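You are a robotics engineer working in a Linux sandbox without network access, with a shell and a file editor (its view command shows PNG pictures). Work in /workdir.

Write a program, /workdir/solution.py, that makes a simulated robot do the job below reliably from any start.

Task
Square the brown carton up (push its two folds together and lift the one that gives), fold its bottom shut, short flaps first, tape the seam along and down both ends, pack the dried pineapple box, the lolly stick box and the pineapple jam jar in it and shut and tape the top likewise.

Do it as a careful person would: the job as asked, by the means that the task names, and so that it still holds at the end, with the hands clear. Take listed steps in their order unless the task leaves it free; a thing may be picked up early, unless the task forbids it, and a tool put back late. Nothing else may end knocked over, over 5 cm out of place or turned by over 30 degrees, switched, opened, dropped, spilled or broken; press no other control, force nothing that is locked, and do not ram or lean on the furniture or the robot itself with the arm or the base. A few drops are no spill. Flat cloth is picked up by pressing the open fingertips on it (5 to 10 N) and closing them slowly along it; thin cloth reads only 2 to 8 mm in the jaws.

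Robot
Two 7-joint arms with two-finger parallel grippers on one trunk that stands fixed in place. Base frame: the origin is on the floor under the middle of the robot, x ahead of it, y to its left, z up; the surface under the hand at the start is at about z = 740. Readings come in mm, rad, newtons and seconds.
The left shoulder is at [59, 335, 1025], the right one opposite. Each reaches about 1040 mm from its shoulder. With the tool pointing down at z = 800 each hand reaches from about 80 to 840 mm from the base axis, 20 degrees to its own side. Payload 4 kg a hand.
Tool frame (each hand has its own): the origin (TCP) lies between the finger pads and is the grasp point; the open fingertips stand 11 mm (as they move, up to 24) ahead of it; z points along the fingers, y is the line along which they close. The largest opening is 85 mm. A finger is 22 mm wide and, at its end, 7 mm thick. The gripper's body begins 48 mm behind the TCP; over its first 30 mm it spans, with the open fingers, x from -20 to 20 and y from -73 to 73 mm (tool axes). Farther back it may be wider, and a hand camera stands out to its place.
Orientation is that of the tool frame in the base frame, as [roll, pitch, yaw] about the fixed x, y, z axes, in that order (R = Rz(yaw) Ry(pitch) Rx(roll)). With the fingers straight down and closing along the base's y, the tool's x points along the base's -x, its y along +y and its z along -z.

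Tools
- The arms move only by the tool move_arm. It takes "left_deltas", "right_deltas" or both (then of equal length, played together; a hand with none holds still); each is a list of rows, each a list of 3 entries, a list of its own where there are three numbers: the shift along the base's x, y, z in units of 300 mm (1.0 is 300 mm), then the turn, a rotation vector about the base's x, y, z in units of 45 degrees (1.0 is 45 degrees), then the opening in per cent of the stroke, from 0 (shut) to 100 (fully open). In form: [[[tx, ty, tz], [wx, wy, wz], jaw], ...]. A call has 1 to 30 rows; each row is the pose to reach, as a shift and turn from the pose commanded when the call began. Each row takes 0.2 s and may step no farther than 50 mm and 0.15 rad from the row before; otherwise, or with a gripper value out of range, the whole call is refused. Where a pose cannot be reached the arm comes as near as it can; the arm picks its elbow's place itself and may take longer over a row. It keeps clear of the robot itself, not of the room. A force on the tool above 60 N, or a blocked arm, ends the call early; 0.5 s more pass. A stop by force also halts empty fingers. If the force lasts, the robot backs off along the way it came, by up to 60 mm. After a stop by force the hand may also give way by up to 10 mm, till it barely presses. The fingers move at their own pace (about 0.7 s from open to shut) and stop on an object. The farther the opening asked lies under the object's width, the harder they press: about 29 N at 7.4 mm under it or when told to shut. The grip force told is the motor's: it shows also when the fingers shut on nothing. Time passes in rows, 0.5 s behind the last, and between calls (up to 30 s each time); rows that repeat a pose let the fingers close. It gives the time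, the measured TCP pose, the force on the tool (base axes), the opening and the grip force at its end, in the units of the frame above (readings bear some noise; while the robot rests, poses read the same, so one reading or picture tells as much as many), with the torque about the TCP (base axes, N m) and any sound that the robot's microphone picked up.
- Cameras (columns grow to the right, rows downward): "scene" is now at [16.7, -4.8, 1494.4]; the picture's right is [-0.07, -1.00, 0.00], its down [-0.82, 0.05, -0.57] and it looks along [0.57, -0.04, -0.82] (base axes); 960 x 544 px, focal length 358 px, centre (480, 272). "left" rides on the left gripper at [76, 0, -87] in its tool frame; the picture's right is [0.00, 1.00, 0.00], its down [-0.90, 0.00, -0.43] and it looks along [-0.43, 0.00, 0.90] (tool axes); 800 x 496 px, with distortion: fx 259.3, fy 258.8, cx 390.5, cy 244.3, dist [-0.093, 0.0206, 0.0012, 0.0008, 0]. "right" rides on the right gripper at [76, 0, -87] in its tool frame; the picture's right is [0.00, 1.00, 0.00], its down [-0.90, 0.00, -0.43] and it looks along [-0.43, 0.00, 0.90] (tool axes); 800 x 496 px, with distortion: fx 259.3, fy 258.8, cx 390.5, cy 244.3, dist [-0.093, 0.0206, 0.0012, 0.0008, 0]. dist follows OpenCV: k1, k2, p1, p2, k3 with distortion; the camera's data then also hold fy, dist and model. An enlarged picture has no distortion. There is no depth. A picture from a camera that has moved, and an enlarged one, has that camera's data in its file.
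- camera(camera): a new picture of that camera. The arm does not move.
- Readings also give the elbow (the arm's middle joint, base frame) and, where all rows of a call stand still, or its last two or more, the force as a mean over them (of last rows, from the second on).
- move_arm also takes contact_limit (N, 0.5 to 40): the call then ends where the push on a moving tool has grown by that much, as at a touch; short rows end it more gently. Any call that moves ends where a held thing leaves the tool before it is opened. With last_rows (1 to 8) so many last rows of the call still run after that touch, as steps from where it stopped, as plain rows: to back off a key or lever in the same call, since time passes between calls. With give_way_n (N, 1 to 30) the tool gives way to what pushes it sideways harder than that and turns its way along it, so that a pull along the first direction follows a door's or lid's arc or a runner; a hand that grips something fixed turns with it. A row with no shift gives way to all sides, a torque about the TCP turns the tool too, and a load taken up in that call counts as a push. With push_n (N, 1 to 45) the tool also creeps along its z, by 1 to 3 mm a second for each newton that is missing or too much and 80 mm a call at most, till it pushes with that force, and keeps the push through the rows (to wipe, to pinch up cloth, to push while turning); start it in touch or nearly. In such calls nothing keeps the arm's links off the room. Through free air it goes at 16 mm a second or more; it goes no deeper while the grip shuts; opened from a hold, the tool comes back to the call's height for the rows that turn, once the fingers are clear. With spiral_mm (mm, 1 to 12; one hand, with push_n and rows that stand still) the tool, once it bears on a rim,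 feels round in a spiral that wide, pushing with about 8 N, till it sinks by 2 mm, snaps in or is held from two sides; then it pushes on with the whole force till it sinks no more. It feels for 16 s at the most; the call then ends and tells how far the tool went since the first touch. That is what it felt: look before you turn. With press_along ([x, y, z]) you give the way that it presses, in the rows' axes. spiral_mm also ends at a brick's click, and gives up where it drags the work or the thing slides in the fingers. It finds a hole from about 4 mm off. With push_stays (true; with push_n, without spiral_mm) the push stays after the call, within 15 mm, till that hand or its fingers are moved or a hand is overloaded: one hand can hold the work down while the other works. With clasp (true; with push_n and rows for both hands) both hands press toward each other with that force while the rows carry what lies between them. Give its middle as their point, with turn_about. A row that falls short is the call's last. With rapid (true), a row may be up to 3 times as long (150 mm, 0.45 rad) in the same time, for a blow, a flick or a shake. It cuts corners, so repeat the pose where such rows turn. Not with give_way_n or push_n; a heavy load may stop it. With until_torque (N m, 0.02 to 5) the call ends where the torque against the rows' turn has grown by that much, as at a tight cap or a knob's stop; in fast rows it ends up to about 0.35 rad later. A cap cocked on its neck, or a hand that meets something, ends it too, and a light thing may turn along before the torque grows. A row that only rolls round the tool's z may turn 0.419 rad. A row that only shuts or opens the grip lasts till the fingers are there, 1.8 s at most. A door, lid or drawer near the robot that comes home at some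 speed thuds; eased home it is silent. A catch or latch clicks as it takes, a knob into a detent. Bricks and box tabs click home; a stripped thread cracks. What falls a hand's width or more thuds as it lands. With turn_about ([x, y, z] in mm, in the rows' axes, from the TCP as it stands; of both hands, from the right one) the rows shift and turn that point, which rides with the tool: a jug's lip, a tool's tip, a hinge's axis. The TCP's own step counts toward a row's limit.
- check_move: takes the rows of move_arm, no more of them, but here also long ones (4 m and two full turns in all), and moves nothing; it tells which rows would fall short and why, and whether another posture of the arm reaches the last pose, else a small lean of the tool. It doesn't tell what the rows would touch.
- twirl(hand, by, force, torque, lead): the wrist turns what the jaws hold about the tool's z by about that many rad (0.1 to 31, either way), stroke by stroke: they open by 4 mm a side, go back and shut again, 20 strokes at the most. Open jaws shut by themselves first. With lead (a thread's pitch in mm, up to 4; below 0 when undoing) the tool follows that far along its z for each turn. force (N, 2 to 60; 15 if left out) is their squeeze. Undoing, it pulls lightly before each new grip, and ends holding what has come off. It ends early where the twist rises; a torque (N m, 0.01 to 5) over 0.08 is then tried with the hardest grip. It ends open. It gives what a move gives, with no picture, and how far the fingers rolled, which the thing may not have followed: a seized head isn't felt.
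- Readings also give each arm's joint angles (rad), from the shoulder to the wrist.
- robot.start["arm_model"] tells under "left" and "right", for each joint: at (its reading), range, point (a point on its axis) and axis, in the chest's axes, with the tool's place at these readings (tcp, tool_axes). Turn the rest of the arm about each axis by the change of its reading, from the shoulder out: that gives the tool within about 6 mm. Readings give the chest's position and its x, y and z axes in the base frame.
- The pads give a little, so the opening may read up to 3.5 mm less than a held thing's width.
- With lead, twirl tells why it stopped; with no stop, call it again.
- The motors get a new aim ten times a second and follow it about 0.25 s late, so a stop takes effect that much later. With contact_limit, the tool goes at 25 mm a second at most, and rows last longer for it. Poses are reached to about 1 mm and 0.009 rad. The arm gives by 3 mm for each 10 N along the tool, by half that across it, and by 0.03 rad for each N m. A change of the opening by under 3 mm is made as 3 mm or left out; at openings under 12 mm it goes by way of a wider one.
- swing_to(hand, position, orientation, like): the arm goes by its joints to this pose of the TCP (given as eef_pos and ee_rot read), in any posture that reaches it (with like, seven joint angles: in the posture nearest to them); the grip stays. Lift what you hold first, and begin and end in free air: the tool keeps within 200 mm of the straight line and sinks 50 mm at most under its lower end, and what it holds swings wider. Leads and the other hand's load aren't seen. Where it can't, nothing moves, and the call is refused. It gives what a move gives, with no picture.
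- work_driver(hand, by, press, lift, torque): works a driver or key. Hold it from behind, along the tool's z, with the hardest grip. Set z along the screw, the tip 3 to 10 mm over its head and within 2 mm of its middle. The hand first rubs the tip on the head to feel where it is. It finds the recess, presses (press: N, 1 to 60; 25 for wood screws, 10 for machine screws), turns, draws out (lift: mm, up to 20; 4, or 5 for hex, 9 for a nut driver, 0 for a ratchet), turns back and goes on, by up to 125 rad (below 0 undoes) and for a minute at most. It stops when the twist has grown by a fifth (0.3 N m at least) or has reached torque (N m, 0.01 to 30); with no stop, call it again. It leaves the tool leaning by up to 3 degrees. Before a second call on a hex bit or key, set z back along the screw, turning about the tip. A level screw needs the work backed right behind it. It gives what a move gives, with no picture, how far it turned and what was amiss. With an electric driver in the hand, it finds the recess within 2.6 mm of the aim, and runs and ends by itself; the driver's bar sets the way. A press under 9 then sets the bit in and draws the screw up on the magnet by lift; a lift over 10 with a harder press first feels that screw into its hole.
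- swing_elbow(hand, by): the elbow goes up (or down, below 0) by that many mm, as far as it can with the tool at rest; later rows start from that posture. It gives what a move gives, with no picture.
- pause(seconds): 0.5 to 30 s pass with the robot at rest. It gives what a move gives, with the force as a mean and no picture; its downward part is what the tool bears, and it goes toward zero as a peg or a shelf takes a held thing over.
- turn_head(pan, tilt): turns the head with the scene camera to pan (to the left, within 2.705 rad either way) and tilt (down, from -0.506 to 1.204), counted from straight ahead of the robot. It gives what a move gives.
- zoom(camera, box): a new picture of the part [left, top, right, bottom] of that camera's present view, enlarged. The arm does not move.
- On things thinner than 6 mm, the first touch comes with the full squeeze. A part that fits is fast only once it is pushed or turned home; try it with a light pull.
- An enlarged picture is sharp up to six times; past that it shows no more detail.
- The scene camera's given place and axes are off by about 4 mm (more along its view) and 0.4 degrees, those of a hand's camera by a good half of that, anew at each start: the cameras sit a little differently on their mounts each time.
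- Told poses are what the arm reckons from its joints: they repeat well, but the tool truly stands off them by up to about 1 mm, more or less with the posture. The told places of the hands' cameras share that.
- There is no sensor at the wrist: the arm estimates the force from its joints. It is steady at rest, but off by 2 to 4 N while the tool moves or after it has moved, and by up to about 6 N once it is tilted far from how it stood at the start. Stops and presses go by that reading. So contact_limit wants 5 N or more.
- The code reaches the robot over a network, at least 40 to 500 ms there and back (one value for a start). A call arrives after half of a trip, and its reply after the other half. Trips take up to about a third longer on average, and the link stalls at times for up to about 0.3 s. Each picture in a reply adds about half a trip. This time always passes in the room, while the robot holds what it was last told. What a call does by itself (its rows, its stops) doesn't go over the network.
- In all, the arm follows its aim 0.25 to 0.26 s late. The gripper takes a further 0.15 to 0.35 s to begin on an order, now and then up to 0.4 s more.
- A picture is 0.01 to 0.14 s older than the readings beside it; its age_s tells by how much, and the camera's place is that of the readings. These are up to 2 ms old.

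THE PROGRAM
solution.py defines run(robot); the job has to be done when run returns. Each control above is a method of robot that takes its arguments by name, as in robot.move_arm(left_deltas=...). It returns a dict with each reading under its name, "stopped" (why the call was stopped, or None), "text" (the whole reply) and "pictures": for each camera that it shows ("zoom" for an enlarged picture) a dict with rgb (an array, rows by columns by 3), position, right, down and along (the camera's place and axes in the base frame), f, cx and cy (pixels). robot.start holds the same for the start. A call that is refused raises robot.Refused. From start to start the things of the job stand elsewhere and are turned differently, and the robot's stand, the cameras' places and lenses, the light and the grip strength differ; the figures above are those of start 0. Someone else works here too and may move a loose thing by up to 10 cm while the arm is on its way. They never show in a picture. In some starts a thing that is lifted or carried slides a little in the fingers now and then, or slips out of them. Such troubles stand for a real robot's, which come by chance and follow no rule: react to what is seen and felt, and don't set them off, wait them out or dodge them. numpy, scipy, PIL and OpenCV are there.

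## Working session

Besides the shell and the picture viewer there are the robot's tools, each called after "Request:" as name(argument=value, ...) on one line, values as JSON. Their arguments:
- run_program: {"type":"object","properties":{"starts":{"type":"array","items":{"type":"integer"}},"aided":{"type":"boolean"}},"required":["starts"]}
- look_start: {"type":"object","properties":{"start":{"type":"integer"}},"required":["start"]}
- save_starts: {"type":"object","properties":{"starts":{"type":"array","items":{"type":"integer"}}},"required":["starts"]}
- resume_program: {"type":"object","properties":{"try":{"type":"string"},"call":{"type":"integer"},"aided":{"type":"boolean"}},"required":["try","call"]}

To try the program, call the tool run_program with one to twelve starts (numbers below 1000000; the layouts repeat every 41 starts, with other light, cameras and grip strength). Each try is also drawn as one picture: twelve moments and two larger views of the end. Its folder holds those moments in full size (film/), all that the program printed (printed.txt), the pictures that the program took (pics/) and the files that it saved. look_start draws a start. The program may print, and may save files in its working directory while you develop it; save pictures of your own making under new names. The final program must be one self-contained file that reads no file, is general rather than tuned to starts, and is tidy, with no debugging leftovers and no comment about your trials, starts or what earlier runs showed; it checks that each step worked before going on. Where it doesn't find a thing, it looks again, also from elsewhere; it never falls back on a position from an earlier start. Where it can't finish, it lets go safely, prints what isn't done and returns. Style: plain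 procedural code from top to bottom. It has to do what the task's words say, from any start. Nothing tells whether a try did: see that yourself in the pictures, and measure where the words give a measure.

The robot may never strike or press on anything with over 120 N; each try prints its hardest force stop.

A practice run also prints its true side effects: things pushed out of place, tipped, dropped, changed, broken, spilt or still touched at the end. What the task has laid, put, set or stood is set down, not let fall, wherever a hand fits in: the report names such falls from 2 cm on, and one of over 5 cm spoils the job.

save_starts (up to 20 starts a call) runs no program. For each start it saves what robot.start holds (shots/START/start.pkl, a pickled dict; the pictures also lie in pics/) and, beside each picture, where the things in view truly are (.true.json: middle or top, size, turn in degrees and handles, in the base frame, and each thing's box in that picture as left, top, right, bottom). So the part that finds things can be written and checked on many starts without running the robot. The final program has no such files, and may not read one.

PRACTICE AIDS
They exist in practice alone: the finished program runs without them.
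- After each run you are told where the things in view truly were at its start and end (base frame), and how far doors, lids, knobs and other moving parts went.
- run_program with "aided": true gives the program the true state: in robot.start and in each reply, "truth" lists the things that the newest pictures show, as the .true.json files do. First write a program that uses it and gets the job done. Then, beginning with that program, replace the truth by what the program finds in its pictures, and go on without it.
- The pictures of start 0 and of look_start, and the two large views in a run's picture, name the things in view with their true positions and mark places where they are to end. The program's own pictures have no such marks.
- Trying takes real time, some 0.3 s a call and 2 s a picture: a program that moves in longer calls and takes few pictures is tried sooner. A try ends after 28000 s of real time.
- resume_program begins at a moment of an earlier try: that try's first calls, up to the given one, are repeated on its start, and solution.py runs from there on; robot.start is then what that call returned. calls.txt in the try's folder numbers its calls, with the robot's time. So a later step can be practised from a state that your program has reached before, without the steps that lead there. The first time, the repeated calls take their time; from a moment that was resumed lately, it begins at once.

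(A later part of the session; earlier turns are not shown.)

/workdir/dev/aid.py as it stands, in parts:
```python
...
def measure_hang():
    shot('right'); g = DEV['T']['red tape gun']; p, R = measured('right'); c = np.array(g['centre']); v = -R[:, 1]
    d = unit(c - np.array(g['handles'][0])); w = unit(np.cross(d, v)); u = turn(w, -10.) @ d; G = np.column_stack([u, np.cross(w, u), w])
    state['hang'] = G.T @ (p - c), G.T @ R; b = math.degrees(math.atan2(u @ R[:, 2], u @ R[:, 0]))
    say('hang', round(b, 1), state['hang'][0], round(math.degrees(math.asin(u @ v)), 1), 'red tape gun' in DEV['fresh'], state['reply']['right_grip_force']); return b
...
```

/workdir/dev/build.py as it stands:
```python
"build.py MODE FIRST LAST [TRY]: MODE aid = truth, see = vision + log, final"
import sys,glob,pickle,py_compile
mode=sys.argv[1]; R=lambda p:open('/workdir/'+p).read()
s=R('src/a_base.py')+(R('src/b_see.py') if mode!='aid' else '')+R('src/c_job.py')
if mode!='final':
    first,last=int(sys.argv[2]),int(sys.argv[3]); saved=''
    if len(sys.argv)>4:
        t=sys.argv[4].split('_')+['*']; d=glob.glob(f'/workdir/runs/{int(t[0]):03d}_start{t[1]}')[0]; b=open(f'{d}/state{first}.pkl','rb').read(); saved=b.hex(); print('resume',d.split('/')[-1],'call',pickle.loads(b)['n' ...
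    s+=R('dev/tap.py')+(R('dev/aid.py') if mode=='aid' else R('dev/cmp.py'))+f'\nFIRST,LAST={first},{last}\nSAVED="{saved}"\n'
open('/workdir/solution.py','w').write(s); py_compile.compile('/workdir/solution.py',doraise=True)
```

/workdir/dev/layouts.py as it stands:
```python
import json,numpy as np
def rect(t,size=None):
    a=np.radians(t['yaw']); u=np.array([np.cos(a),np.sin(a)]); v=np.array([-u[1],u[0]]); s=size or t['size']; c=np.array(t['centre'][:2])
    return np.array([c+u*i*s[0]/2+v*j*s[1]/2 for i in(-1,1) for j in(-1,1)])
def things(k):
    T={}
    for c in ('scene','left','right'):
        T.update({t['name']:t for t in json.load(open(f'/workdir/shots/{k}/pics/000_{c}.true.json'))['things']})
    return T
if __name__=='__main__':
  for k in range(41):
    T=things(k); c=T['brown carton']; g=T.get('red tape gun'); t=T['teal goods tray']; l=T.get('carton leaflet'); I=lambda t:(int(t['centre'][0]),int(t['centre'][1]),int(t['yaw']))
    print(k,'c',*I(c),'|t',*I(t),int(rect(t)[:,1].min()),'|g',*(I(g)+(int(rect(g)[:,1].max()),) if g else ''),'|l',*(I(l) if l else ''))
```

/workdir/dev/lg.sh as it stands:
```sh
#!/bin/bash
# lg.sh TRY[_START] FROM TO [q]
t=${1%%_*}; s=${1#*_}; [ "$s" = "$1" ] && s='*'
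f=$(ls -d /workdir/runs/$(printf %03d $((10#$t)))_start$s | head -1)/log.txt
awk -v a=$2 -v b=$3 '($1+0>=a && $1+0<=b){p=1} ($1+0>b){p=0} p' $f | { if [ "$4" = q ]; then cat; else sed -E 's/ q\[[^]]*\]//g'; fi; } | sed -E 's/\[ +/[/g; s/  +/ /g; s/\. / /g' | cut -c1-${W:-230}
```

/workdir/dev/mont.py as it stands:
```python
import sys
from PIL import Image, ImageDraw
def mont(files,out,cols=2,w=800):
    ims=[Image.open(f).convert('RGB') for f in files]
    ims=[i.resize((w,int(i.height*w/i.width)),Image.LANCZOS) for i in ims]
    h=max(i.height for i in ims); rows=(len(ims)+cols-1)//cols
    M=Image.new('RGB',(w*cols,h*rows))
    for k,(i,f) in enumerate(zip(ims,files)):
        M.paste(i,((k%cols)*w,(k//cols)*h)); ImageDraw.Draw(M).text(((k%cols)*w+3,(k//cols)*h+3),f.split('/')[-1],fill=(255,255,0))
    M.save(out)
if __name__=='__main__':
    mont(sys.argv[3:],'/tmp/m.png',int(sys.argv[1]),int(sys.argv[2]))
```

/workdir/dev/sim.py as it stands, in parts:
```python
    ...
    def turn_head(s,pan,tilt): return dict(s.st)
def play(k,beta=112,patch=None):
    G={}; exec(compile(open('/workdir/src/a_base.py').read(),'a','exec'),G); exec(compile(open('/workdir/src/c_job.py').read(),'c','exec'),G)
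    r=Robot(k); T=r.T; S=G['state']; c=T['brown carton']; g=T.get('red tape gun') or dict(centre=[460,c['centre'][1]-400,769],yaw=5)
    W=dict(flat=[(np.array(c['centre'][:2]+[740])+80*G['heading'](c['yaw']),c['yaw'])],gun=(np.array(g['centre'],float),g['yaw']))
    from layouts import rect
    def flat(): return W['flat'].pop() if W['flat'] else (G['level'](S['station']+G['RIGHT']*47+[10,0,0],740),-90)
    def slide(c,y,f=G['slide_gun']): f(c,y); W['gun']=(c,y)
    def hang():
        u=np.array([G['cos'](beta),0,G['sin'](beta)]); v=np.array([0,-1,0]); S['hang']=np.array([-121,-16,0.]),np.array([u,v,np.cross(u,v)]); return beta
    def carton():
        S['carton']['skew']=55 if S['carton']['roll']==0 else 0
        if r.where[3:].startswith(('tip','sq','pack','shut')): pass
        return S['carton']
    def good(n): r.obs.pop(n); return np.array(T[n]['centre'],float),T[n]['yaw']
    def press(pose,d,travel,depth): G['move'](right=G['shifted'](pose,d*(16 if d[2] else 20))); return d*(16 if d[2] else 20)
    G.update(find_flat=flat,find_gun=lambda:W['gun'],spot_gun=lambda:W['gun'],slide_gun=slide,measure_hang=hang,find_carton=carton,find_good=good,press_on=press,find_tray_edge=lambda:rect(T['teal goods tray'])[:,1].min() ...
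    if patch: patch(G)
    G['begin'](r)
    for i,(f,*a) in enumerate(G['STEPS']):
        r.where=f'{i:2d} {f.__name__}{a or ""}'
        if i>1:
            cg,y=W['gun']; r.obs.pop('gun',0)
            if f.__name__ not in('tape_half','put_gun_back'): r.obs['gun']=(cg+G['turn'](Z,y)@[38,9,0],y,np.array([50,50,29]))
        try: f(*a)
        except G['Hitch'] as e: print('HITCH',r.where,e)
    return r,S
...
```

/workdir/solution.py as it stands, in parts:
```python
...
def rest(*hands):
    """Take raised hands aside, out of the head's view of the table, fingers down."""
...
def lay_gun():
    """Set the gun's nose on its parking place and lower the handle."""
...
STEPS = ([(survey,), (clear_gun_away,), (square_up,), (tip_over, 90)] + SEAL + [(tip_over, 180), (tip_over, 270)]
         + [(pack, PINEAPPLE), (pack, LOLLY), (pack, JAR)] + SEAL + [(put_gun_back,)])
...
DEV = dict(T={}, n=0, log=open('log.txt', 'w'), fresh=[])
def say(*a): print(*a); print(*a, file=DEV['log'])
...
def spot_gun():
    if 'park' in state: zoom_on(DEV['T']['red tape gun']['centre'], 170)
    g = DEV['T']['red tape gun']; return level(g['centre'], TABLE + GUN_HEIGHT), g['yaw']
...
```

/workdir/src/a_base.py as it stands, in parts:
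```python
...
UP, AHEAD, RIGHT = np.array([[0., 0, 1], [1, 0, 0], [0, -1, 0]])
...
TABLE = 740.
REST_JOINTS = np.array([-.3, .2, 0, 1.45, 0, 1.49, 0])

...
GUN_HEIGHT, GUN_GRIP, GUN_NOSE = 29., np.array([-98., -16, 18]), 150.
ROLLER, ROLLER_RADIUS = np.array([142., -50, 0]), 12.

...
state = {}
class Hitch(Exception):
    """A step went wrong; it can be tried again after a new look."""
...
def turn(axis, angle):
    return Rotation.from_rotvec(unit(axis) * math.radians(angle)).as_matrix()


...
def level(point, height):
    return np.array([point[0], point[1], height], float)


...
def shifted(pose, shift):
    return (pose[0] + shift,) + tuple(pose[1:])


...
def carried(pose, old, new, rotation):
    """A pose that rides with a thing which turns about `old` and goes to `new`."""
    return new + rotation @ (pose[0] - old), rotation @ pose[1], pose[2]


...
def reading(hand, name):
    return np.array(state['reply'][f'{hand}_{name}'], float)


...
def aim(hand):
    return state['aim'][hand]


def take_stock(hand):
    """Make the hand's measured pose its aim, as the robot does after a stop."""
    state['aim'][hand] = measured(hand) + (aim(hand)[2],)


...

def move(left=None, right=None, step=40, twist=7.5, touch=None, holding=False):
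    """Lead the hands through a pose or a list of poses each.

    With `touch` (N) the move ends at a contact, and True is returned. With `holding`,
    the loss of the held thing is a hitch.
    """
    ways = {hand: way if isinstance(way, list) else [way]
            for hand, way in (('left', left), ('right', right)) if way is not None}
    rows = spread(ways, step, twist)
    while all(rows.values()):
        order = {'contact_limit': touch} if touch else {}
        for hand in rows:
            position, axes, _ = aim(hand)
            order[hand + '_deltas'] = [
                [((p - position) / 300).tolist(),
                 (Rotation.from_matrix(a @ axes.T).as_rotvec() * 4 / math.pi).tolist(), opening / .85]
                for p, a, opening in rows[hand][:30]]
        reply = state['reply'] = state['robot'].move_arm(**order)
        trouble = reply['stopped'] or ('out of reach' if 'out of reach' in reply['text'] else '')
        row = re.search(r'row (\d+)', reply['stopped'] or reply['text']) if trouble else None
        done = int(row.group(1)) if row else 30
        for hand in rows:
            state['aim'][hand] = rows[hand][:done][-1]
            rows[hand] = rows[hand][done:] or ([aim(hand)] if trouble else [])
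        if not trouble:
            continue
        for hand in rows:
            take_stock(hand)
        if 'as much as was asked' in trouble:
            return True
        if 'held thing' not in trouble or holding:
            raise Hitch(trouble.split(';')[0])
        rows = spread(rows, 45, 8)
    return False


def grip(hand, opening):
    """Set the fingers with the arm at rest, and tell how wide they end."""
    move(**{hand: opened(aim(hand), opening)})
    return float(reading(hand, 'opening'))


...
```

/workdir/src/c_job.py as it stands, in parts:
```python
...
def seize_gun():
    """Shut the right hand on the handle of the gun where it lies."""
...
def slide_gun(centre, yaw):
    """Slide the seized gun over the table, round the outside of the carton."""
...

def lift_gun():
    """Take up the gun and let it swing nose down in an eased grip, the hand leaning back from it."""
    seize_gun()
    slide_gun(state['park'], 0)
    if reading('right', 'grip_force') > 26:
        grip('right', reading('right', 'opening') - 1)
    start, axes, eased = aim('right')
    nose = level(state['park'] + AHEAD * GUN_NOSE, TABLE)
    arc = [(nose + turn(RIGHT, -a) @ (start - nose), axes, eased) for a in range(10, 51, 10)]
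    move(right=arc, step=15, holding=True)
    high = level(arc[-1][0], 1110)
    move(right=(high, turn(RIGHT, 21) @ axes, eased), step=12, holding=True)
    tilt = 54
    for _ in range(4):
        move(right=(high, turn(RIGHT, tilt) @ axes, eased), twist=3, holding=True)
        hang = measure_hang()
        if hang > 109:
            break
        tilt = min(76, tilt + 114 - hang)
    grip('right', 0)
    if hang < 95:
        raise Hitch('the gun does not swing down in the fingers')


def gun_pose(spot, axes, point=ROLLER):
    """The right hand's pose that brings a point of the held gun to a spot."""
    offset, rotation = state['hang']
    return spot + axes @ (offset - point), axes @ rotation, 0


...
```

View /workdir/runs/042_start40/film.png

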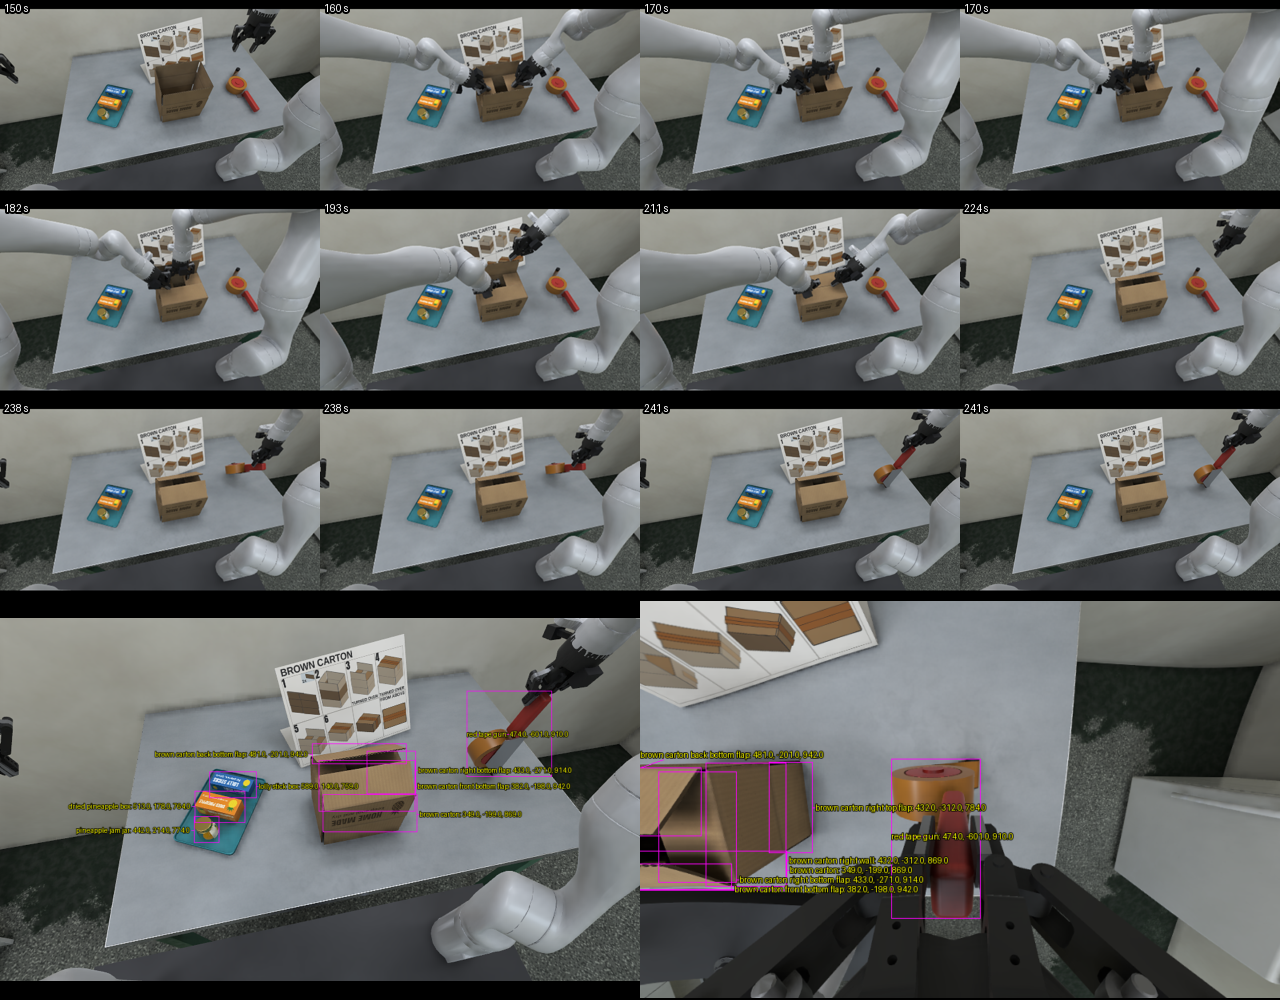

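```bash
cd /workdir; python3 - <<'EOF'
s=open('src/c_job.py').read()
s=s.replace('''    if reading('right', 'grip_force') > 26:
        grip('right', reading('right', 'opening') - 1)
''','''    force = reading('right', 'grip_force')
    if force > 24:
        grip('right', reading('right', 'opening') - FULL_SQUEEZE * 22 / force)
''')
open('src/c_job.py','w').write(s)
s=open('src/a_base.py').read()
s=s.replace("REST_JOINTS = np","FULL_SQUEEZE = 7.4  # so far under a thing's width the fingers press with all their force\nREST_JOINTS = np",1)
open('src/a_base.py','w').write(s)
EOF
python3 dev/build.py aid 5 7 42_40
```

```text
resume 042_start40 call 74
```

Request:
resume_program(try="042_start40", call=74, aided=true)

```text
start 40: the program ran to its end; ended at 253 s after 20 calls; force stops 0; side effects: order gun is still touched; picture: runs/043_start40/film.png
truly, at the start (base frame, mm): brown carton middle [392.0, -122.0, 742.0], turned -51.0 degrees; dried pineapple box middle [513.0, 178.0, 764.0], turned 63.0 degrees; brown carton inside top [359.0, -148.0, 823.0], turned -51.0 degrees; lolly stick box middle [589.0, 140.0, 759.0], turned 63.0 degrees; pineapple jam jar middle [442.0, 214.0, 774.0], turned 63.0 degrees; brown carton back wall middle [491.0, -247.0, 751.0], turned to 178.0 degrees (shut 90.0, open 0.0); brown carton back bottom flap middle [422.0, -302.0, 751.0], turned to 0.0 degrees (shut 90.0, open 0.0); teal goods tray middle [518.0, 176.0, 745.0], turned 63.0 degrees; brown carton back top flap middle [561.0, -191.0, 751.0], turned to 0.0 degrees (shut 90.0, open 0.0); brown carton left top flap middle [439.0, -45.0, 748.0], turned to 0.0 degrees (shut 90.0, open 0.0); brown carton front bottom flap middle [322.0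, -177.0, 742.0], turned to 0.0 degrees (shut 90.0, open 0.0); carton leaflet middle [764.0, -257.0, 873.0], turned -77.0 degrees; brown carton left wall middle [373.0, -98.0, 748.0], turned to 2.0 degrees (shut 90.0, open 0.0); brown carton left bottom flap middle [306.0, -151.0, 748.0], turned to 0.0 degrees (shut 90.0, open 0.0); brown carton front top flap middle [461.0, -66.0, 742.0], turned to 0.0 degrees (shut 90.0, open 0.0); red tape gun middle [432.0, -537.0, 769.0], turned 24.0 degrees
truly, at the end (base frame, mm): brown carton middle [349.0, -199.0, 869.0], turned -90.0 degrees; dried pineapple box middle [513.0, 178.0, 764.0], turned 63.0 degrees; lolly stick box middle [589.0, 140.0, 759.0], turned 63.0 degrees; pineapple jam jar middle [442.0, 214.0, 774.0], turned 63.0 degrees; red tape gun middle [596.0, -599.0, 1114.0], turned 0.0 degrees; brown carton right wall middle [432.0, -312.0, 869.0], turned to 88.6 degrees (shut 90.0, open 0.0); brown carton right bottom flap middle [433.0, -271.0, 914.0], turned to 88.3 degrees (shut 90.0, open 0.0); brown carton back bottom flap middle [481.0, -201.0, 942.0], turned to 52.2 degrees (shut 90.0, open 0.0); brown carton right top flap middle [432.0, -312.0, 784.0], turned to -0.0 degrees (shut 90.0, open 0.0)
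truly, parts that move: brown carton back wall turns from 90 (shut) to 0 (open) degrees: 178 at the start, 90.4 to 178 on the way, 91.4 at the end; brown carton back bottom flap turns from 90 (shut) to 0 (open) degrees: 0 at the start, 0 to 90.3 on the way, 52.2 at the end; brown carton back top flap turns from 90 (shut) to 0 (open) degrees: 0 at the start, 0 to 3 on the way, 1.9 at the end; brown carton left top flap turns from 90 (shut) to 0 (open) degrees: 0 at the start, 0 to 0 on the way, -0 at the end; brown carton front bottom flap turns from 90 (shut) to 0 (open) degrees: 0 at the start, 0 to 90.4 on the way, 52.3 at the end; brown carton left wall turns from 90 (shut) to 0 (open) degrees: 2 at the start, 2 to 89.6 on the way, 88.6 at the end; brown carton left bottom flap turns from 90 (shut) to 0 (open) degrees: 0 at the start, 0 to 94.1 on the way, 88.3 at the end; brown carton front top flap turns from 90 (shut) to 0 (open) degrees: 0 at the start, -1 to 0.9 on the way, 0 at the end
== 5 tape_half  call 74 t221 C[ 431. -200.  869.] y-90 t90 p89 bb52 fb52 lb88 rb88
hang 72.1 [-118.1  -16.2    3.9] 0.2 True 23.4
hang 71.9 [-118.5  -16.3    4.7] 0.3 True 23.0
hang 72.5 [-118.4  -16.3    3.8] 0.3 True 22.8
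hang 72.5 [-118.5  -16.3    3.9] 0.3 True 23.0
HITCH the gun does not swing down in the fingers
```

```bash
cd /workdir && dev/lg.sh 43 78 96 | cut -c1-200 | sed 's/C\[431.*rb88//'; ls runs/043_start40/pics; python3 dev/mont.py 2 640 $(ls runs/043_start40/pics/*right.png | tail -4 | head -2) $(ls runs/041_start40/pics/*right.png | tail -4 | head -2)
```

```text
78 t227 move_ seize_gun:256  |r [352 -614 857] F[0 1 2] o60.8/0
79 t230 move_ seize_gun:257  |r [352 -614 787] F[1 -1 0] o60.8/0
80 t232 move_ seize_gun:259  |r [352 -614 787] F[0 1 0] o22.1/38
81 t233 move_ slide_gun:270  |r [353 -616 786] F[-1 0 1] o22.1/38
82 t235 move_ lift_gun:306  |r [353 -616 786] F[-1 -1 0] o22.1/23
83 t239 move_ lift_gun:310  |r [476 -616 960] F[1 -1 -3] o22.1/23
84 t242 move_ lift_gun:312  |r [475 -616 1110] F[-1 1 -4] o22.1/24
85 t246 move_ lift_gun:315  |r [477 -616 1109] F[-2 1 -4] o22.1/23
86 camera right measure_hang:763 shot:745
hang 72.1 [-118.1 -16.2 3.9] 0.2 True 23.4
87 t248 move_ lift_gun:315  |r [476 -616 1110] F[-2 2 -4] o22.1/23
88 camera right measure_hang:763 shot:745
hang 71.9 [-118.5 -16.3 4.7] 0.3 True 23.0
89 t250 move_ lift_gun:315  |r [477 -616 1109] F[-2 2 -6] o22.1/23
90 camera right measure_hang:763 shot:745
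hang 72.5 [-118.4 -16.3 3.8] 0.3 True 22.8
91 t251 move_ lift_gun:315  |r [477 -616 1110] F[-2 2 -6] o22.1/23
92 camera right measure_hang:763 shot:745
hang 72.5 [-118.5 -16.3 3.9] 0.3 True 23.0
93 t252 move_ lift_gun:320  |r [477 -616 1110] F[-2 1 -5] o22.1/38
HITCH the gun does not swing down in the fingers
94 camera scene
104_zoom.json
104_zoom.png
107_right.json
107_right.png
117_right.json
117_right.png
119_right.json
119_right.png
121_right.json
121_right.png
123_right.json
123_right.png
126_scene.json
126_scene.png
```

View /tmp/m.png

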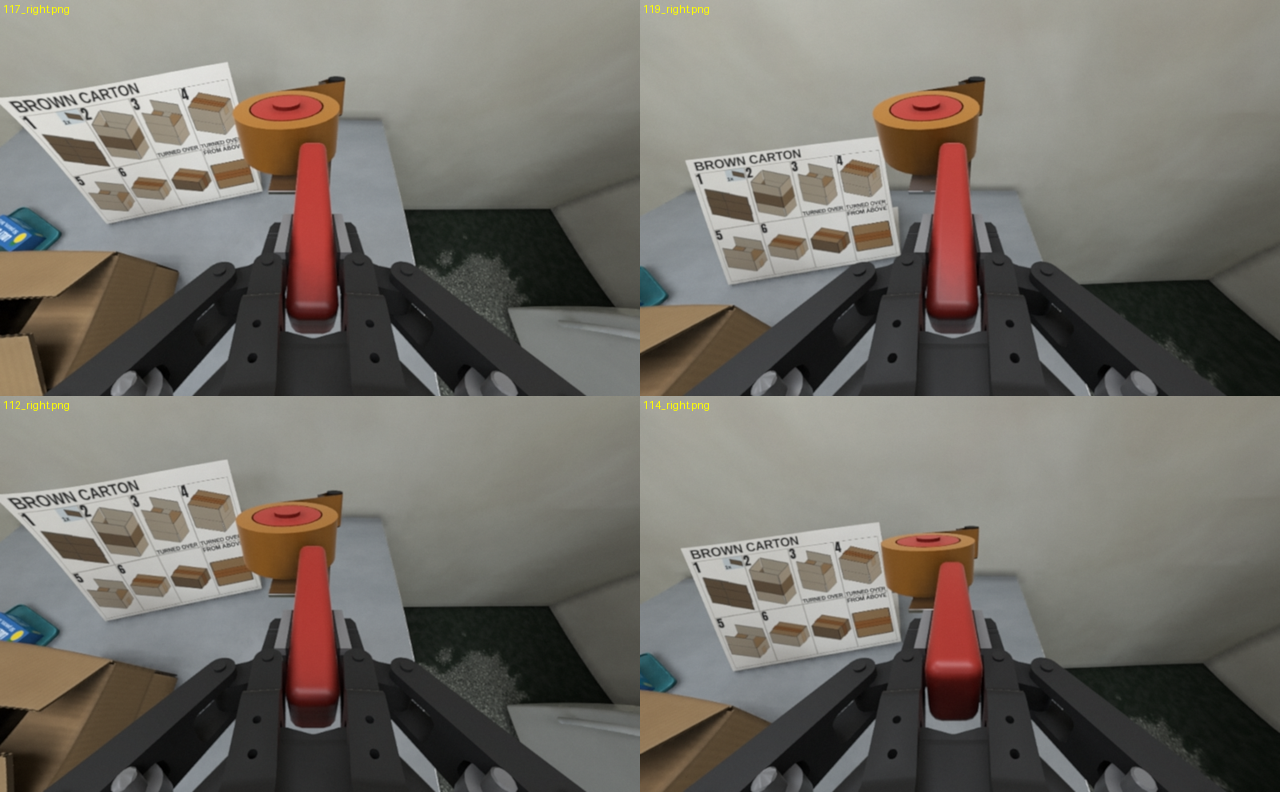

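```bash
cd /workdir; python3 - <<'EOF'
s=open('src/c_job.py').read()
old=s[s.index("def lift_gun"):s.index("def gun_pose")]
new='''def lift_gun():
    """Take up the gun nose down. Stood on its nose, it turns in the fingers while the hand leans back."""
    seize_gun()
    slide_gun(state['park'], 0)
    start, axes, _ = aim('right')
    nose = level(state['park'] + AHEAD * GUN_NOSE, TABLE)
    arc = [(nose + turn(RIGHT, -a) @ (start - nose), axes, 0) for a in range(10, 61, 10)]
    move(right=arc + [(level(arc[-1][0], 1060), turn(RIGHT, 20) @ axes, 0)], step=15, twist=4, holding=True)
    for _ in range(3):
        hang = measure_hang()
        if abs(hang - GUN_HANG) < 7:
            return
        standing = gun_pose(level(state['park'] + RIGHT * 50, TABLE), turn(RIGHT, -90), ROLLER + AHEAD * ROLLER_RADIUS)
        move(right=[shifted(standing, UP * 50), shifted(standing, UP * 6)], step=15, twist=4, holding=True)
        pads = aim('right')[0] + aim('right')[1][:, 2] * 5
        move(right=[carried(aim('right'), pads, pads, turn(RIGHT, a))
                    for a in np.linspace(0, GUN_HANG + 2 - hang, 5)], twist=3, press=11, holding=True)
        move(right=shifted(aim('right'), UP * 60), step=12, holding=True)
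    raise Hitch('the gun does not turn in the fingers')


'''
s=s.replace(old,new)
open('src/c_job.py','w').write(s)
s=open('src/a_base.py').read()
s=s.replace("ROLLER, ROLLER_RADIUS =","GUN_HANG = 113.  # the angle from the tool's x to the gun's length while taping\nROLLER, ROLLER_RADIUS =",1)
s=s.replace("touch=None, holding=False):","touch=None, press=None, holding=False):")
s=s.replace("""With `touch` (N) the move ends at a contact, and True is returned. With `holding`,
    the loss of the held thing is a hitch.""","""With `touch` (N) the move ends at a contact, and True is returned. With `press` (N) the hand
    bears down all the way. With `holding`, the loss of the held thing is a hitch.""")
s=s.replace("""        for hand in rows:
            position, axes, _ = aim(hand)""","""        if press:
            order.update(push_n=press, press_along=[0, 0, -1])
        for hand in rows:
            position, axes, _ = aim(hand)""")
s=s.replace("""        if not trouble:
            continue
        for hand in rows:
            take_stock(hand)
""","""            if trouble or press:
                take_stock(hand)
        if not trouble:
            continue
""")
open('src/a_base.py','w').write(s)
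t=open('dev/sim.py').read()
t=t.replace("    def hang():\n","    B=[beta]\n    def hang():\n        beta=B.pop() if len(B)>1 else B[0]\n")
t=t.replace("W['gun']=(c,y)\n","W['gun']=(c,y); B[1:]=[b0]\n").replace("def play(k,beta=112,patch=None):","def play(k,beta=112,patch=None,b0=58):")
open('dev/sim.py','w').write(t)
EOF
timeout 500 python3 dev/sim.py 40 34 2>&1 | tail -30; python3 dev/build.py aid 5 7 42_40
```

```text
layout 40 [ 430. -200.  740.] calls 288 time 825.1
    4 shut_end hands 9.14 310
    5 tape_half r margin -0.05 (71, 340) d691 [-0.33  0.84  0.43  0.7   0.04  2.09  0.71]
    6 spin r margin 0.03 (258, 424) d705 [ 0.19  0.92 -0.08  0.58 -0.03  2.02 -0.26]
    7 tape_half r margin -0.05 (71, 340) d691 [-0.35  0.84  0.38  0.7   0.06  2.09  0.7 ]
    8 tip_over[180] l swing z -28.7 
    9 tip_over[270] l jump -0.82 (199, 217) [ 0.61  0.09  0.    2.29 -1.46  0.16 -0.3 ]->[ 1.06  0.15  0.39  2.31 -2.28  0.18  0.38]
   10 pack['dried pineapple box'] l pineapple jam jar -2.48 (388, 78)
   11 pack['lolly stick box'] l teal goods tray -0.97 (189, 390)
   13 shut_end hands 9.14 310
   14 tape_half r margin -0.05 (71, 340) d691 [-0.33  0.84  0.43  0.7   0.04  2.09  0.71]
   16 tape_half r margin -0.05 (71, 340) d691 [-0.33  0.84  0.43  0.7   0.04  2.09  0.71]
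layout 34 [ 430. -256.  740.] calls 292 time 834.9
    3 tip_over[90] l jump -0.69 (228, 78) [ 0.93  0.64 -0.06  1.84 -0.73 -0.09 -1.64]->[ 0.94  0.62 -0.    1.82 -1.42  0.02 -0.97]
    3 tip_over[90] r margin 0.06 (231, 78) d625 [-0.98  1.06 -0.94  1.12 -0.1   1.98  1.23]
    4 shut_end hands 9.14 310
    5 tape_half r margin -0.14 (71, 340) d716 [-0.45  0.95  0.47  0.47  0.02  2.18  0.82]
    6 spin r margin 0.06 (258, 424) d697 [ 0.11  0.88 -0.04  0.65 -0.02  1.98 -0.15]
    7 tape_half r margin -0.14 (71, 340) d716 [-0.45  0.95  0.47  0.47  0.02  2.18  0.82]
    8 tip_over[180] r margin 0.05 (231, 78) d635 [-1.03  1.19 -1.04  1.07  0.05  1.99  1.22]
    8 tip_over[180] l swing z -10.49 
    9 tip_over[270] r margin 0.04 (199, 217) d356 [-0.84  0.3   0.21  2.17 -1.06  1.22  3.01]
   10 pack['dried pineapple box'] l pineapple jam jar -2.48 (388, 78)
   11 pack['lolly stick box'] l teal goods tray -0.97 (189, 390)
   13 shut_end hands 9.14 310
   14 tape_half r margin -0.14 (71, 340) d716 [-0.45  0.95  0.47  0.47  0.02  2.18  0.82]
   16 tape_half r margin -0.14 (71, 340) d716 [-0.45  0.95  0.47  0.47  0.02  2.18  0.82]
resume 042_start40 call 74
```

```bash
cd /workdir && python3 - <<'EOF'
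s=open('src/c_job.py').read()
s=s.replace("""turn(RIGHT, 20) @ axes, 0)]""","""turn(RIGHT, 32) @ axes, 0)]""")
s=s.replace("""        standing = gun_pose(level(state['park'] + RIGHT * 50, TABLE), turn(RIGHT, -90), ROLLER + AHEAD * ROLLER_RADIUS)
""","""        spot = level(state['park'] + RIGHT * 40 - AHEAD * 90, TABLE + ROLLER_RADIUS)
        standing = gun_pose(spot, turn(RIGHT, -90))
""")
open('src/c_job.py','w').write(s)
EOF
timeout 500 python3 dev/sim.py 34 2>&1 | grep tape; python3 dev/build.py aid 5 7 42_40
```

```text
resume 042_start40 call 74
```

Request:
resume_program(try="042_start40", call=74, aided=true)

```text
start 40: the program ran to its end; ended at 272 s after 21 calls; force stops 0; side effects: order gun is still touched; picture: runs/044_start40/film.png
truly, at the start (base frame, mm): brown carton middle [392.0, -122.0, 742.0], turned -51.0 degrees; dried pineapple box middle [513.0, 178.0, 764.0], turned 63.0 degrees; brown carton inside top [359.0, -148.0, 823.0], turned -51.0 degrees; lolly stick box middle [589.0, 140.0, 759.0], turned 63.0 degrees; pineapple jam jar middle [442.0, 214.0, 774.0], turned 63.0 degrees; brown carton back wall middle [491.0, -247.0, 751.0], turned to 178.0 degrees (shut 90.0, open 0.0); brown carton back bottom flap middle [422.0, -302.0, 751.0], turned to 0.0 degrees (shut 90.0, open 0.0); teal goods tray middle [518.0, 176.0, 745.0], turned 63.0 degrees; brown carton back top flap middle [561.0, -191.0, 751.0], turned to 0.0 degrees (shut 90.0, open 0.0); brown carton left top flap middle [439.0, -45.0, 748.0], turned to 0.0 degrees (shut 90.0, open 0.0); brown carton front bottom flap middle [322.0, -177.0, 742.0], turned to 0.0 degrees (shut 90.0, open 0.0); carton leaflet middle [764.0, -257.0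, 873.0], turned -77.0 degrees; brown carton left wall middle [373.0, -98.0, 748.0], turned to 2.0 degrees (shut 90.0, open 0.0); brown carton left bottom flap middle [306.0, -151.0, 748.0], turned to 0.0 degrees (shut 90.0, open 0.0); brown carton front top flap middle [461.0, -66.0, 742.0], turned to 0.0 degrees (shut 90.0, open 0.0); red tape gun middle [432.0, -537.0, 769.0], turned 24.0 degrees
truly, at the end (base frame, mm): brown carton middle [349.0, -199.0, 869.0], turned -90.0 degrees; dried pineapple box middle [513.0, 178.0, 764.0], turned 63.0 degrees; brown carton inside top [431.0, -198.0, 911.0], turned -90.0 degrees; lolly stick box middle [589.0, 140.0, 759.0], turned 63.0 degrees; pineapple jam jar middle [442.0, 214.0, 774.0], turned 63.0 degrees; red tape gun middle [454.0, -590.0, 945.0], turned 0.0 degrees; brown carton right wall middle [432.0, -312.0, 869.0], turned to 88.6 degrees (shut 90.0, open 0.0); brown carton right bottom flap middle [433.0, -271.0, 914.0], turned to 88.3 degrees (shut 90.0, open 0.0); brown carton right top flap middle [432.0, -312.0, 784.0], turned to -0.0 degrees (shut 90.0, open 0.0); brown carton front bottom flap middle [382.0, -198.0, 942.0], turned to 52.3 degrees (shut 90.0, open 0.0); brown carton back bottom flap middle [481.0, -201.0, 942.0], turned to 52.2 degrees (shut 90.0, open 0.0)
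truly, parts that move: brown carton back wall turns from 90 (shut) to 0 (open) degrees: 178 at the start, 91.4 to 178 on the way, 91.4 at the end; brown carton back bottom flap turns from 90 (shut) to 0 (open) degrees: 0 at the start, 0 to 52.2 on the way, 52.2 at the end; brown carton back top flap turns from 90 (shut) to 0 (open) degrees: 0 at the start, 0 to 1.9 on the way, 1.9 at the end; brown carton left top flap turns from 90 (shut) to 0 (open) degrees: 0 at the start, 0 to 0 on the way, 0 at the end; brown carton front bottom flap turns from 90 (shut) to 0 (open) degrees: 0 at the start, 0 to 52.3 on the way, 52.3 at the end; brown carton left wall turns from 90 (shut) to 0 (open) degrees: 2 at the start, 2 to 88.6 on the way, 88.6 at the end; brown carton left bottom flap turns from 90 (shut) to 0 (open) degrees: 0 at the start, 0 to 88.3 on the way, 88.3 at the end; brown carton front top flap turns from 90 (shut) to 0 (open) degrees: 0 at the start, 0 to 0 on the way, 0 at the end
== 5 tape_half  call 74 t221 C[ 431. -200.  869.] y-90 t90 p89 bb52 fb52 lb88 rb88
hang 60.7 [-115.8  -16.4    8.1] 0.7 True 37.4
hang 61.1 [-115.9  -15.8    7.3] 0.6 True 37.9
hang 60.6 [-116.8  -16.6    8. ] 0.4 True 37.6
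HITCH the gun does not turn in the fingers
```

```bash
cd /workdir && dev/lg.sh 44 82 96 | sed 's/C\[431.*rb88//' | cut -c1-260; tail -8 runs/044_start40/calls.txt | cut -c1-300
```

```text
82 t239 move_ lift_gun:310  |r [516 -617 1060] F[-1 0 -3] o22.1/37
83 camera right measure_hang:763 shot:745
hang 60.7 [-115.8 -16.4 8.1] 0.7 True 37.4
84 t244 move_ lift_gun:317  |r [369 -607 1015] F[-1 2 -2] o22.1/38
85 t249 move_ lift_gun:319  |r [364 -606 955] F[0 3 -3] o22.1/38
86 t250 move_ lift_gun:321  |r [364 -606 1016] F[-1 0 -3] o22.1/38
87 camera right measure_hang:763 shot:745
hang 61.1 [-115.9 -15.8 7.3] 0.6 True 37.9
88 t255 move_ lift_gun:317  |r [368 -606 1017] F[2 1 -4] o22.1/38
89 t260 move_ lift_gun:319  |r [362 -606 960] F[0 0 -4] o22.1/37
90 t261 move_ lift_gun:321  |r [362 -606 1021] F[2 0 -4] o22.1/38
91 camera right measure_hang:763 shot:745
hang 60.6 [-116.8 -16.6 8 ] 0.4 True 37.6
92 t265 move_ lift_gun:317  |r [369 -607 1017] F[1 -1 -5] o22.1/38
93 t270 move_ lift_gun:319  |r [364 -607 959] F[-1 0 -2] o22.1/37
94 t272 move_ lift_gun:321  |r [364 -606 1019] F[0 2 -4] o22.1/38
HITCH the gun does not turn in the fingers
95 camera scene
88 254.6 s move_arm
89 259.5 s move_arm
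90 261.1 s move_arm
91 261.2 s camera
92 265.4 s move_arm
93 270.3 s move_arm
94 272.1 s move_arm
95 272.2 s camera
```

View /workdir/runs/044_start40/film.png

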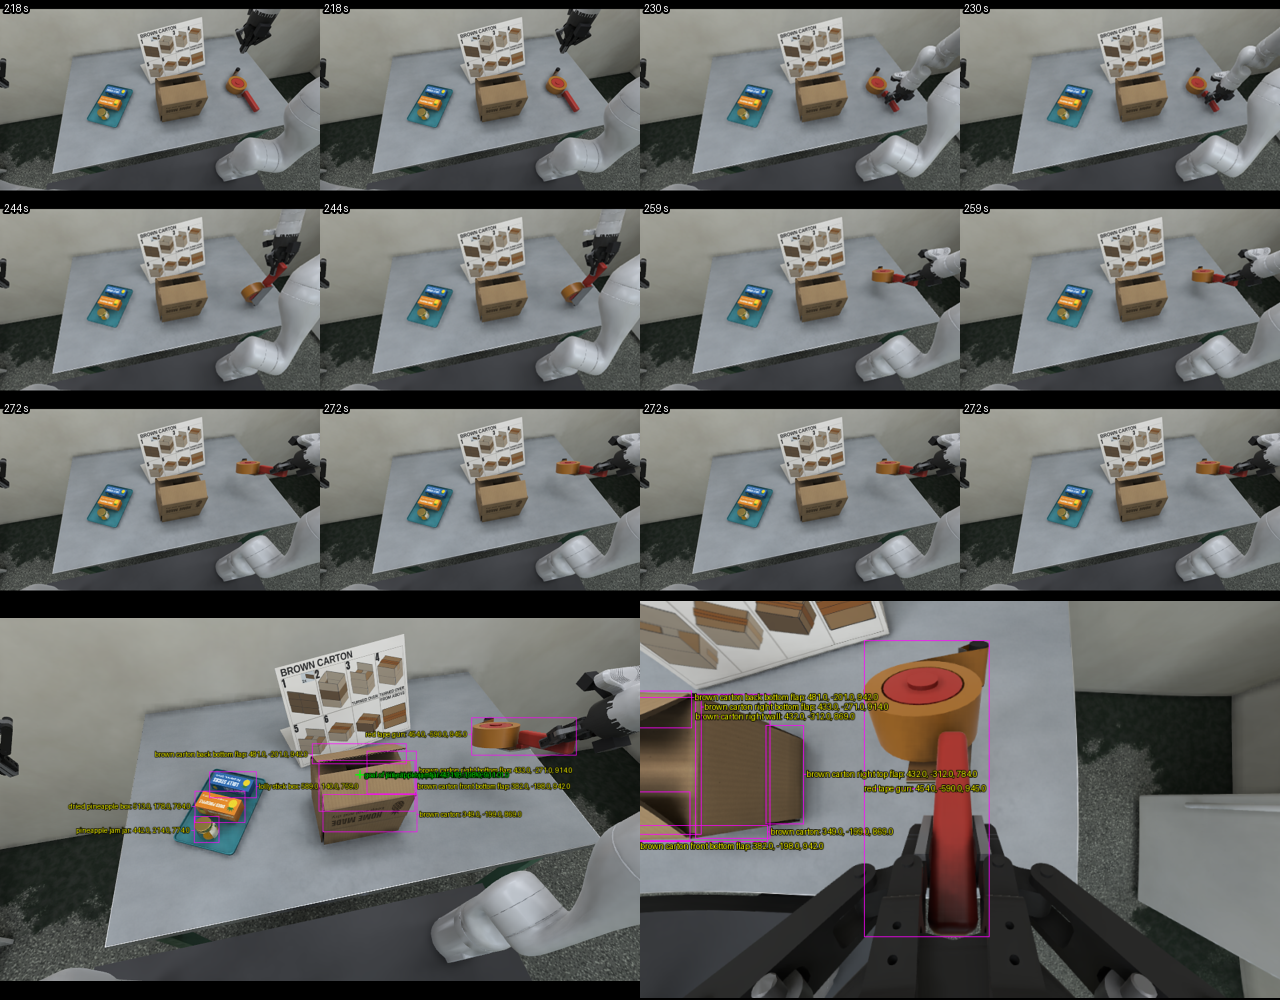

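```bash
cd /workdir && python3 - <<'EOF'
s=open('src/c_job.py').read()
old=s[s.index("        standing = gun_pose(spot, turn(RIGHT, -90))"):s.index("        move(right=shifted(aim('right'), UP * 60), step=12")]
new='''        standing = gun_pose(spot, turn(RIGHT, -92))
        move(right=[shifted(standing, UP * 50), shifted(standing, UP * 10)], step=15, twist=4, holding=True)
        move(right=[aim('right')] * 10, press=13, holding=True)
        pads = aim('right')[0] + aim('right')[1][:, 2] * 5
        move(right=[carried(aim('right'), pads, pads, turn(RIGHT, a))
                    for a in np.linspace(0, GUN_HANG + 2 - hang, 5)], twist=3, press=13, holding=True)
'''
s=s.replace(old,new)
open('src/c_job.py','w').write(s)
EOF
python3 dev/build.py aid 5 7 42_40
```

```text
resume 042_start40 call 74
```

Request:
resume_program(try="042_start40", call=74, aided=true)

```text
start 40: the program ran to its end; ended at 280 s after 24 calls; force stops 0; side effects: order gun is still touched; picture: runs/045_start40/film.png
truly, at the start (base frame, mm): brown carton middle [392.0, -122.0, 742.0], turned -51.0 degrees; dried pineapple box middle [513.0, 178.0, 764.0], turned 63.0 degrees; brown carton inside top [359.0, -148.0, 823.0], turned -51.0 degrees; lolly stick box middle [589.0, 140.0, 759.0], turned 63.0 degrees; pineapple jam jar middle [442.0, 214.0, 774.0], turned 63.0 degrees; brown carton back wall middle [491.0, -247.0, 751.0], turned to 178.0 degrees (shut 90.0, open 0.0); brown carton back bottom flap middle [422.0, -302.0, 751.0], turned to 0.0 degrees (shut 90.0, open 0.0); teal goods tray middle [518.0, 176.0, 745.0], turned 63.0 degrees; brown carton back top flap middle [561.0, -191.0, 751.0], turned to 0.0 degrees (shut 90.0, open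 0.0); brown carton left top flap middle [439.0, -45.0, 748.0], turned to 0.0 degrees (shut 90.0, open 0.0); brown carton front bottom flap middle [322.0, -177.0, 742.0], turned to 0.0 degrees (shut 90.0, open 0.0); carton leaflet middle [764.0, -257.0, 873.0], turned -77.0 degrees; brown carton left wall middle [373.0, -98.0, 748.0], turned to 2.0 degrees (shut 90.0, open 0.0); brown carton left bottom flap middle [306.0, -151.0, 748.0], turned to 0.0 degrees (shut 90.0, open 0.0); brown carton front top flap middle [461.0, -66.0, 742.0], turned to 0.0 degrees (shut 90.0, open 0.0); red tape gun middle [432.0, -537.0, 769.0], turned 24.0 degrees
truly, at the end (base frame, mm): brown carton middle [349.0, -199.0, 869.0], turned -90.0 degrees; dried pineapple box middle [513.0, 178.0, 764.0], turned 63.0 degrees; brown carton inside top [431.0, -198.0, 911.0], turned -90.0 degrees; lolly stick box middle [589.0, 140.0, 759.0], turned 63.0 degrees; pineapple jam jar middle [442.0, 214.0, 774.0], turned 63.0 degrees; red tape gun middle [460.0, -590.0, 936.0], turned -1.0 degrees; brown carton right wall middle [432.0, -312.0, 869.0], turned to 88.6 degrees (shut 90.0, open 0.0); brown carton right bottom flap middle [433.0, -271.0, 914.0], turned to 88.3 degrees (shut 90.0, open 0.0); brown carton right top flap middle [432.0, -312.0, 784.0], turned to -0.0 degrees (shut 90.0, open 0.0); brown carton front bottom flap middle [382.0, -198.0, 942.0], turned to 52.3 degrees (shut 90.0, open 0.0); brown carton back bottom flap middle [481.0, -201.0, 942.0], turned to 52.2 degrees (shut 90.0, open 0.0)
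truly, parts that move: brown carton back wall turns from 90 (shut) to 0 (open) degrees: 178 at the start, 91.4 to 178 on the way, 91.4 at the end; brown carton back bottom flap turns from 90 (shut) to 0 (open) degrees: 0 at the start, 0 to 52.2 on the way, 52.2 at the end; brown carton back top flap turns from 90 (shut) to 0 (open) degrees: 0 at the start, 0 to 1.9 on the way, 1.9 at the end; brown carton left top flap turns from 90 (shut) to 0 (open) degrees: 0 at the start, 0 to 0 on the way, 0 at the end; brown carton front bottom flap turns from 90 (shut) to 0 (open) degrees: 0 at the start, 0 to 52.3 on the way, 52.3 at the end; brown carton left wall turns from 90 (shut) to 0 (open) degrees: 2 at the start, 2 to 88.6 on the way, 88.6 at the end; brown carton left bottom flap turns from 90 (shut) to 0 (open) degrees: 0 at the start, 0 to 88.3 on the way, 88.3 at the end; brown carton front top flap turns from 90 (shut) to 0 (open) degrees: 0 at the start, 0 to 0 on the way, 0 at the end
== 5 tape_half  call 74 t221 C[ 431. -200.  869.] y-90 t90 p89 bb52 fb52 lb88 rb88
hang 60.7 [-115.8  -16.4    8.1] 0.7 True 37.4
hang 61.0 [-115.9  -16.2    7.2] 0.5 True 38.2
hang 60.9 [-116.1  -16.6    7.6] 0.6 True 38.6
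HITCH the gun does not turn in the fingers
```

```bash
cd /workdir && dev/lg.sh 45 82 92 | sed 's/C\[431.*rb88//' | cut -c1-260; python3 dev/mont.py 2 640 runs/045_start40/film/0[4-7]*.png; ls runs/045_start40/film
```

```text
82 t239 move_ lift_gun:310  |r [516 -617 1060] F[-1 0 -3] o22.1/37
83 camera right measure_hang:764 shot:746
hang 60.7 [-115.8 -16.4 8.1] 0.7 True 37.4
84 t244 move_ lift_gun:317  |r [377 -607 1020] F[-1 -1 -1] o22.1/38
85 t247 move_ lift_gun:318  |r [378 -607 1009] F[-1 0 9] o22.1/38
86 t252 move_ lift_gun:320  |r [373 -607 952] F[0 1 -5] o22.1/37
87 t253 move_ lift_gun:322  |r [373 -607 1012] F[-3 1 -4] o22.1/38
88 camera right measure_hang:764 shot:746
hang 61.0 [-115.9 -16.2 7.2] 0.5 True 38.2
89 t258 move_ lift_gun:317  |r [376 -606 1020] F[2 -2 -1] o22.1/38
90 t260 move_ lift_gun:318  |r [377 -605 1009] F[0 1 10] o22.1/37
91 t265 move_ lift_gun:320  |r [372 -606 950] F[0 -1 -4] o22.1/38
92 t267 move_ lift_gun:322  |r [372 -606 1010] F[1 -1 -3] o22.1/39
00_218s.png
01_230s.png
02_230s.png
03_244s.png
04_244s.png
05_258s.png
06_258s.png
07_274s.png
08_274s.png
09_280s.png
10_280s.png
11_280s.png
```

View /tmp/m.png

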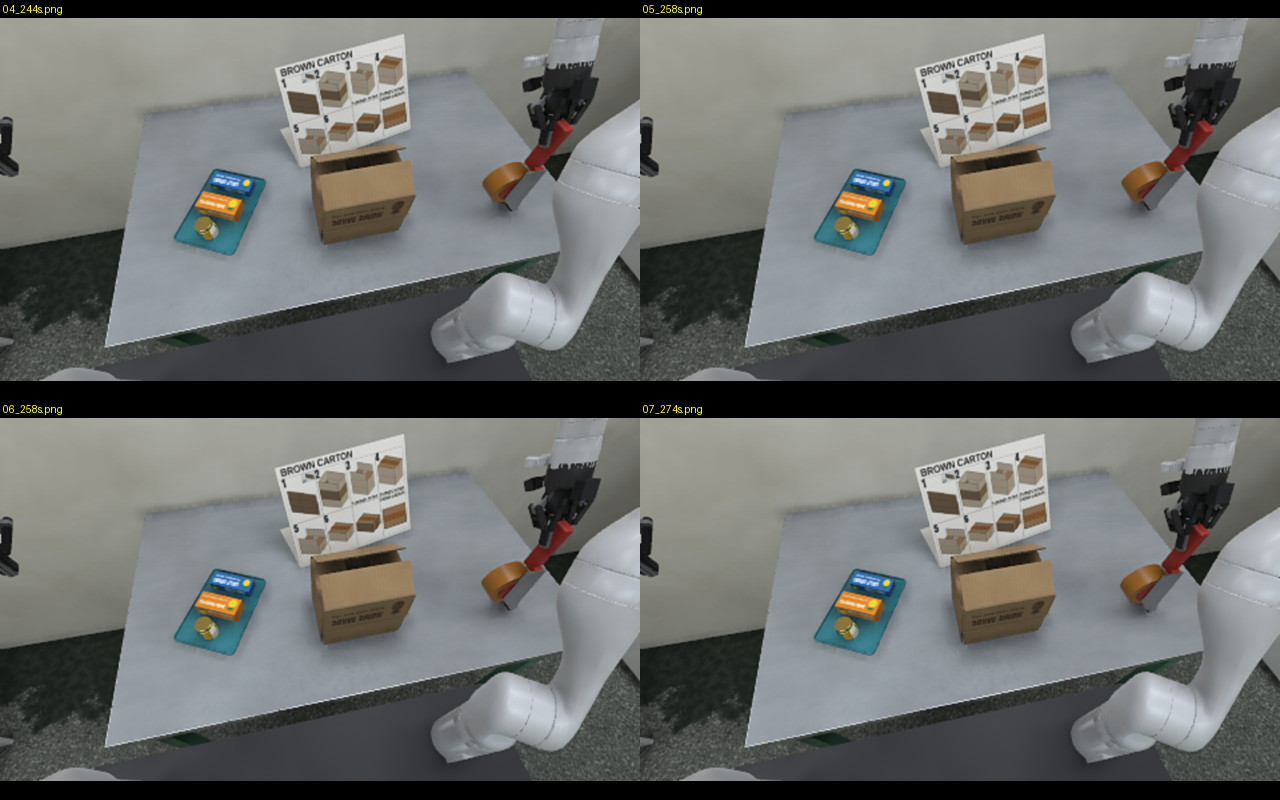

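```bash
cd /workdir; python3 - <<'EOF'
s=open('dev/build.py').read()
s=s.replace("import sys,","import os,sys,").replace("open('/workdir/solution.py','w')","if os.environ.get('X'): s+=R(os.environ['X'])\nopen('/workdir/solution.py','w')")
open('dev/build.py','w').write(s)
EOF
cat > dev/x1.py <<'EOF'
def trial(depth):
    seize_gun(); slide_gun(state['park'], 0)
    w = float(reading('right', 'opening')); grip('right', w + 8); grip('right', w - depth)
    start, axes, eased = aim('right'); say('depth', depth, reading('right', 'opening'), reading('right', 'grip_force'))
    nose = level(state['park'] + AHEAD * GUN_NOSE, TABLE)
    arc = [(nose + turn(RIGHT, -a) @ (start - nose), axes, eased) for a in range(10, 61, 10)]
    move(right=arc + [(level(arc[-1][0], 1060), axes, eased)], step=15, twist=4, holding=True); measure_hang()
    for tilt in (25, 45, 60, 72):
        move(right=(level(arc[-1][0], 1060), turn(RIGHT, tilt) @ axes, eased), twist=3, holding=True); say(tilt)
        if measure_hang() > 109: break
    grip('right', 0); measure_hang(); lay_gun(); rest('right'); spot_gun(); say(DEV['T']['red tape gun'])
STEPS[5:8] = [(trial, 4.2), (trial, 3), (trial, 2.2)]
EOF
X=dev/x1.py python3 dev/build.py aid 5 7 42_40
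```

```text
resume 042_start40 call 74
```

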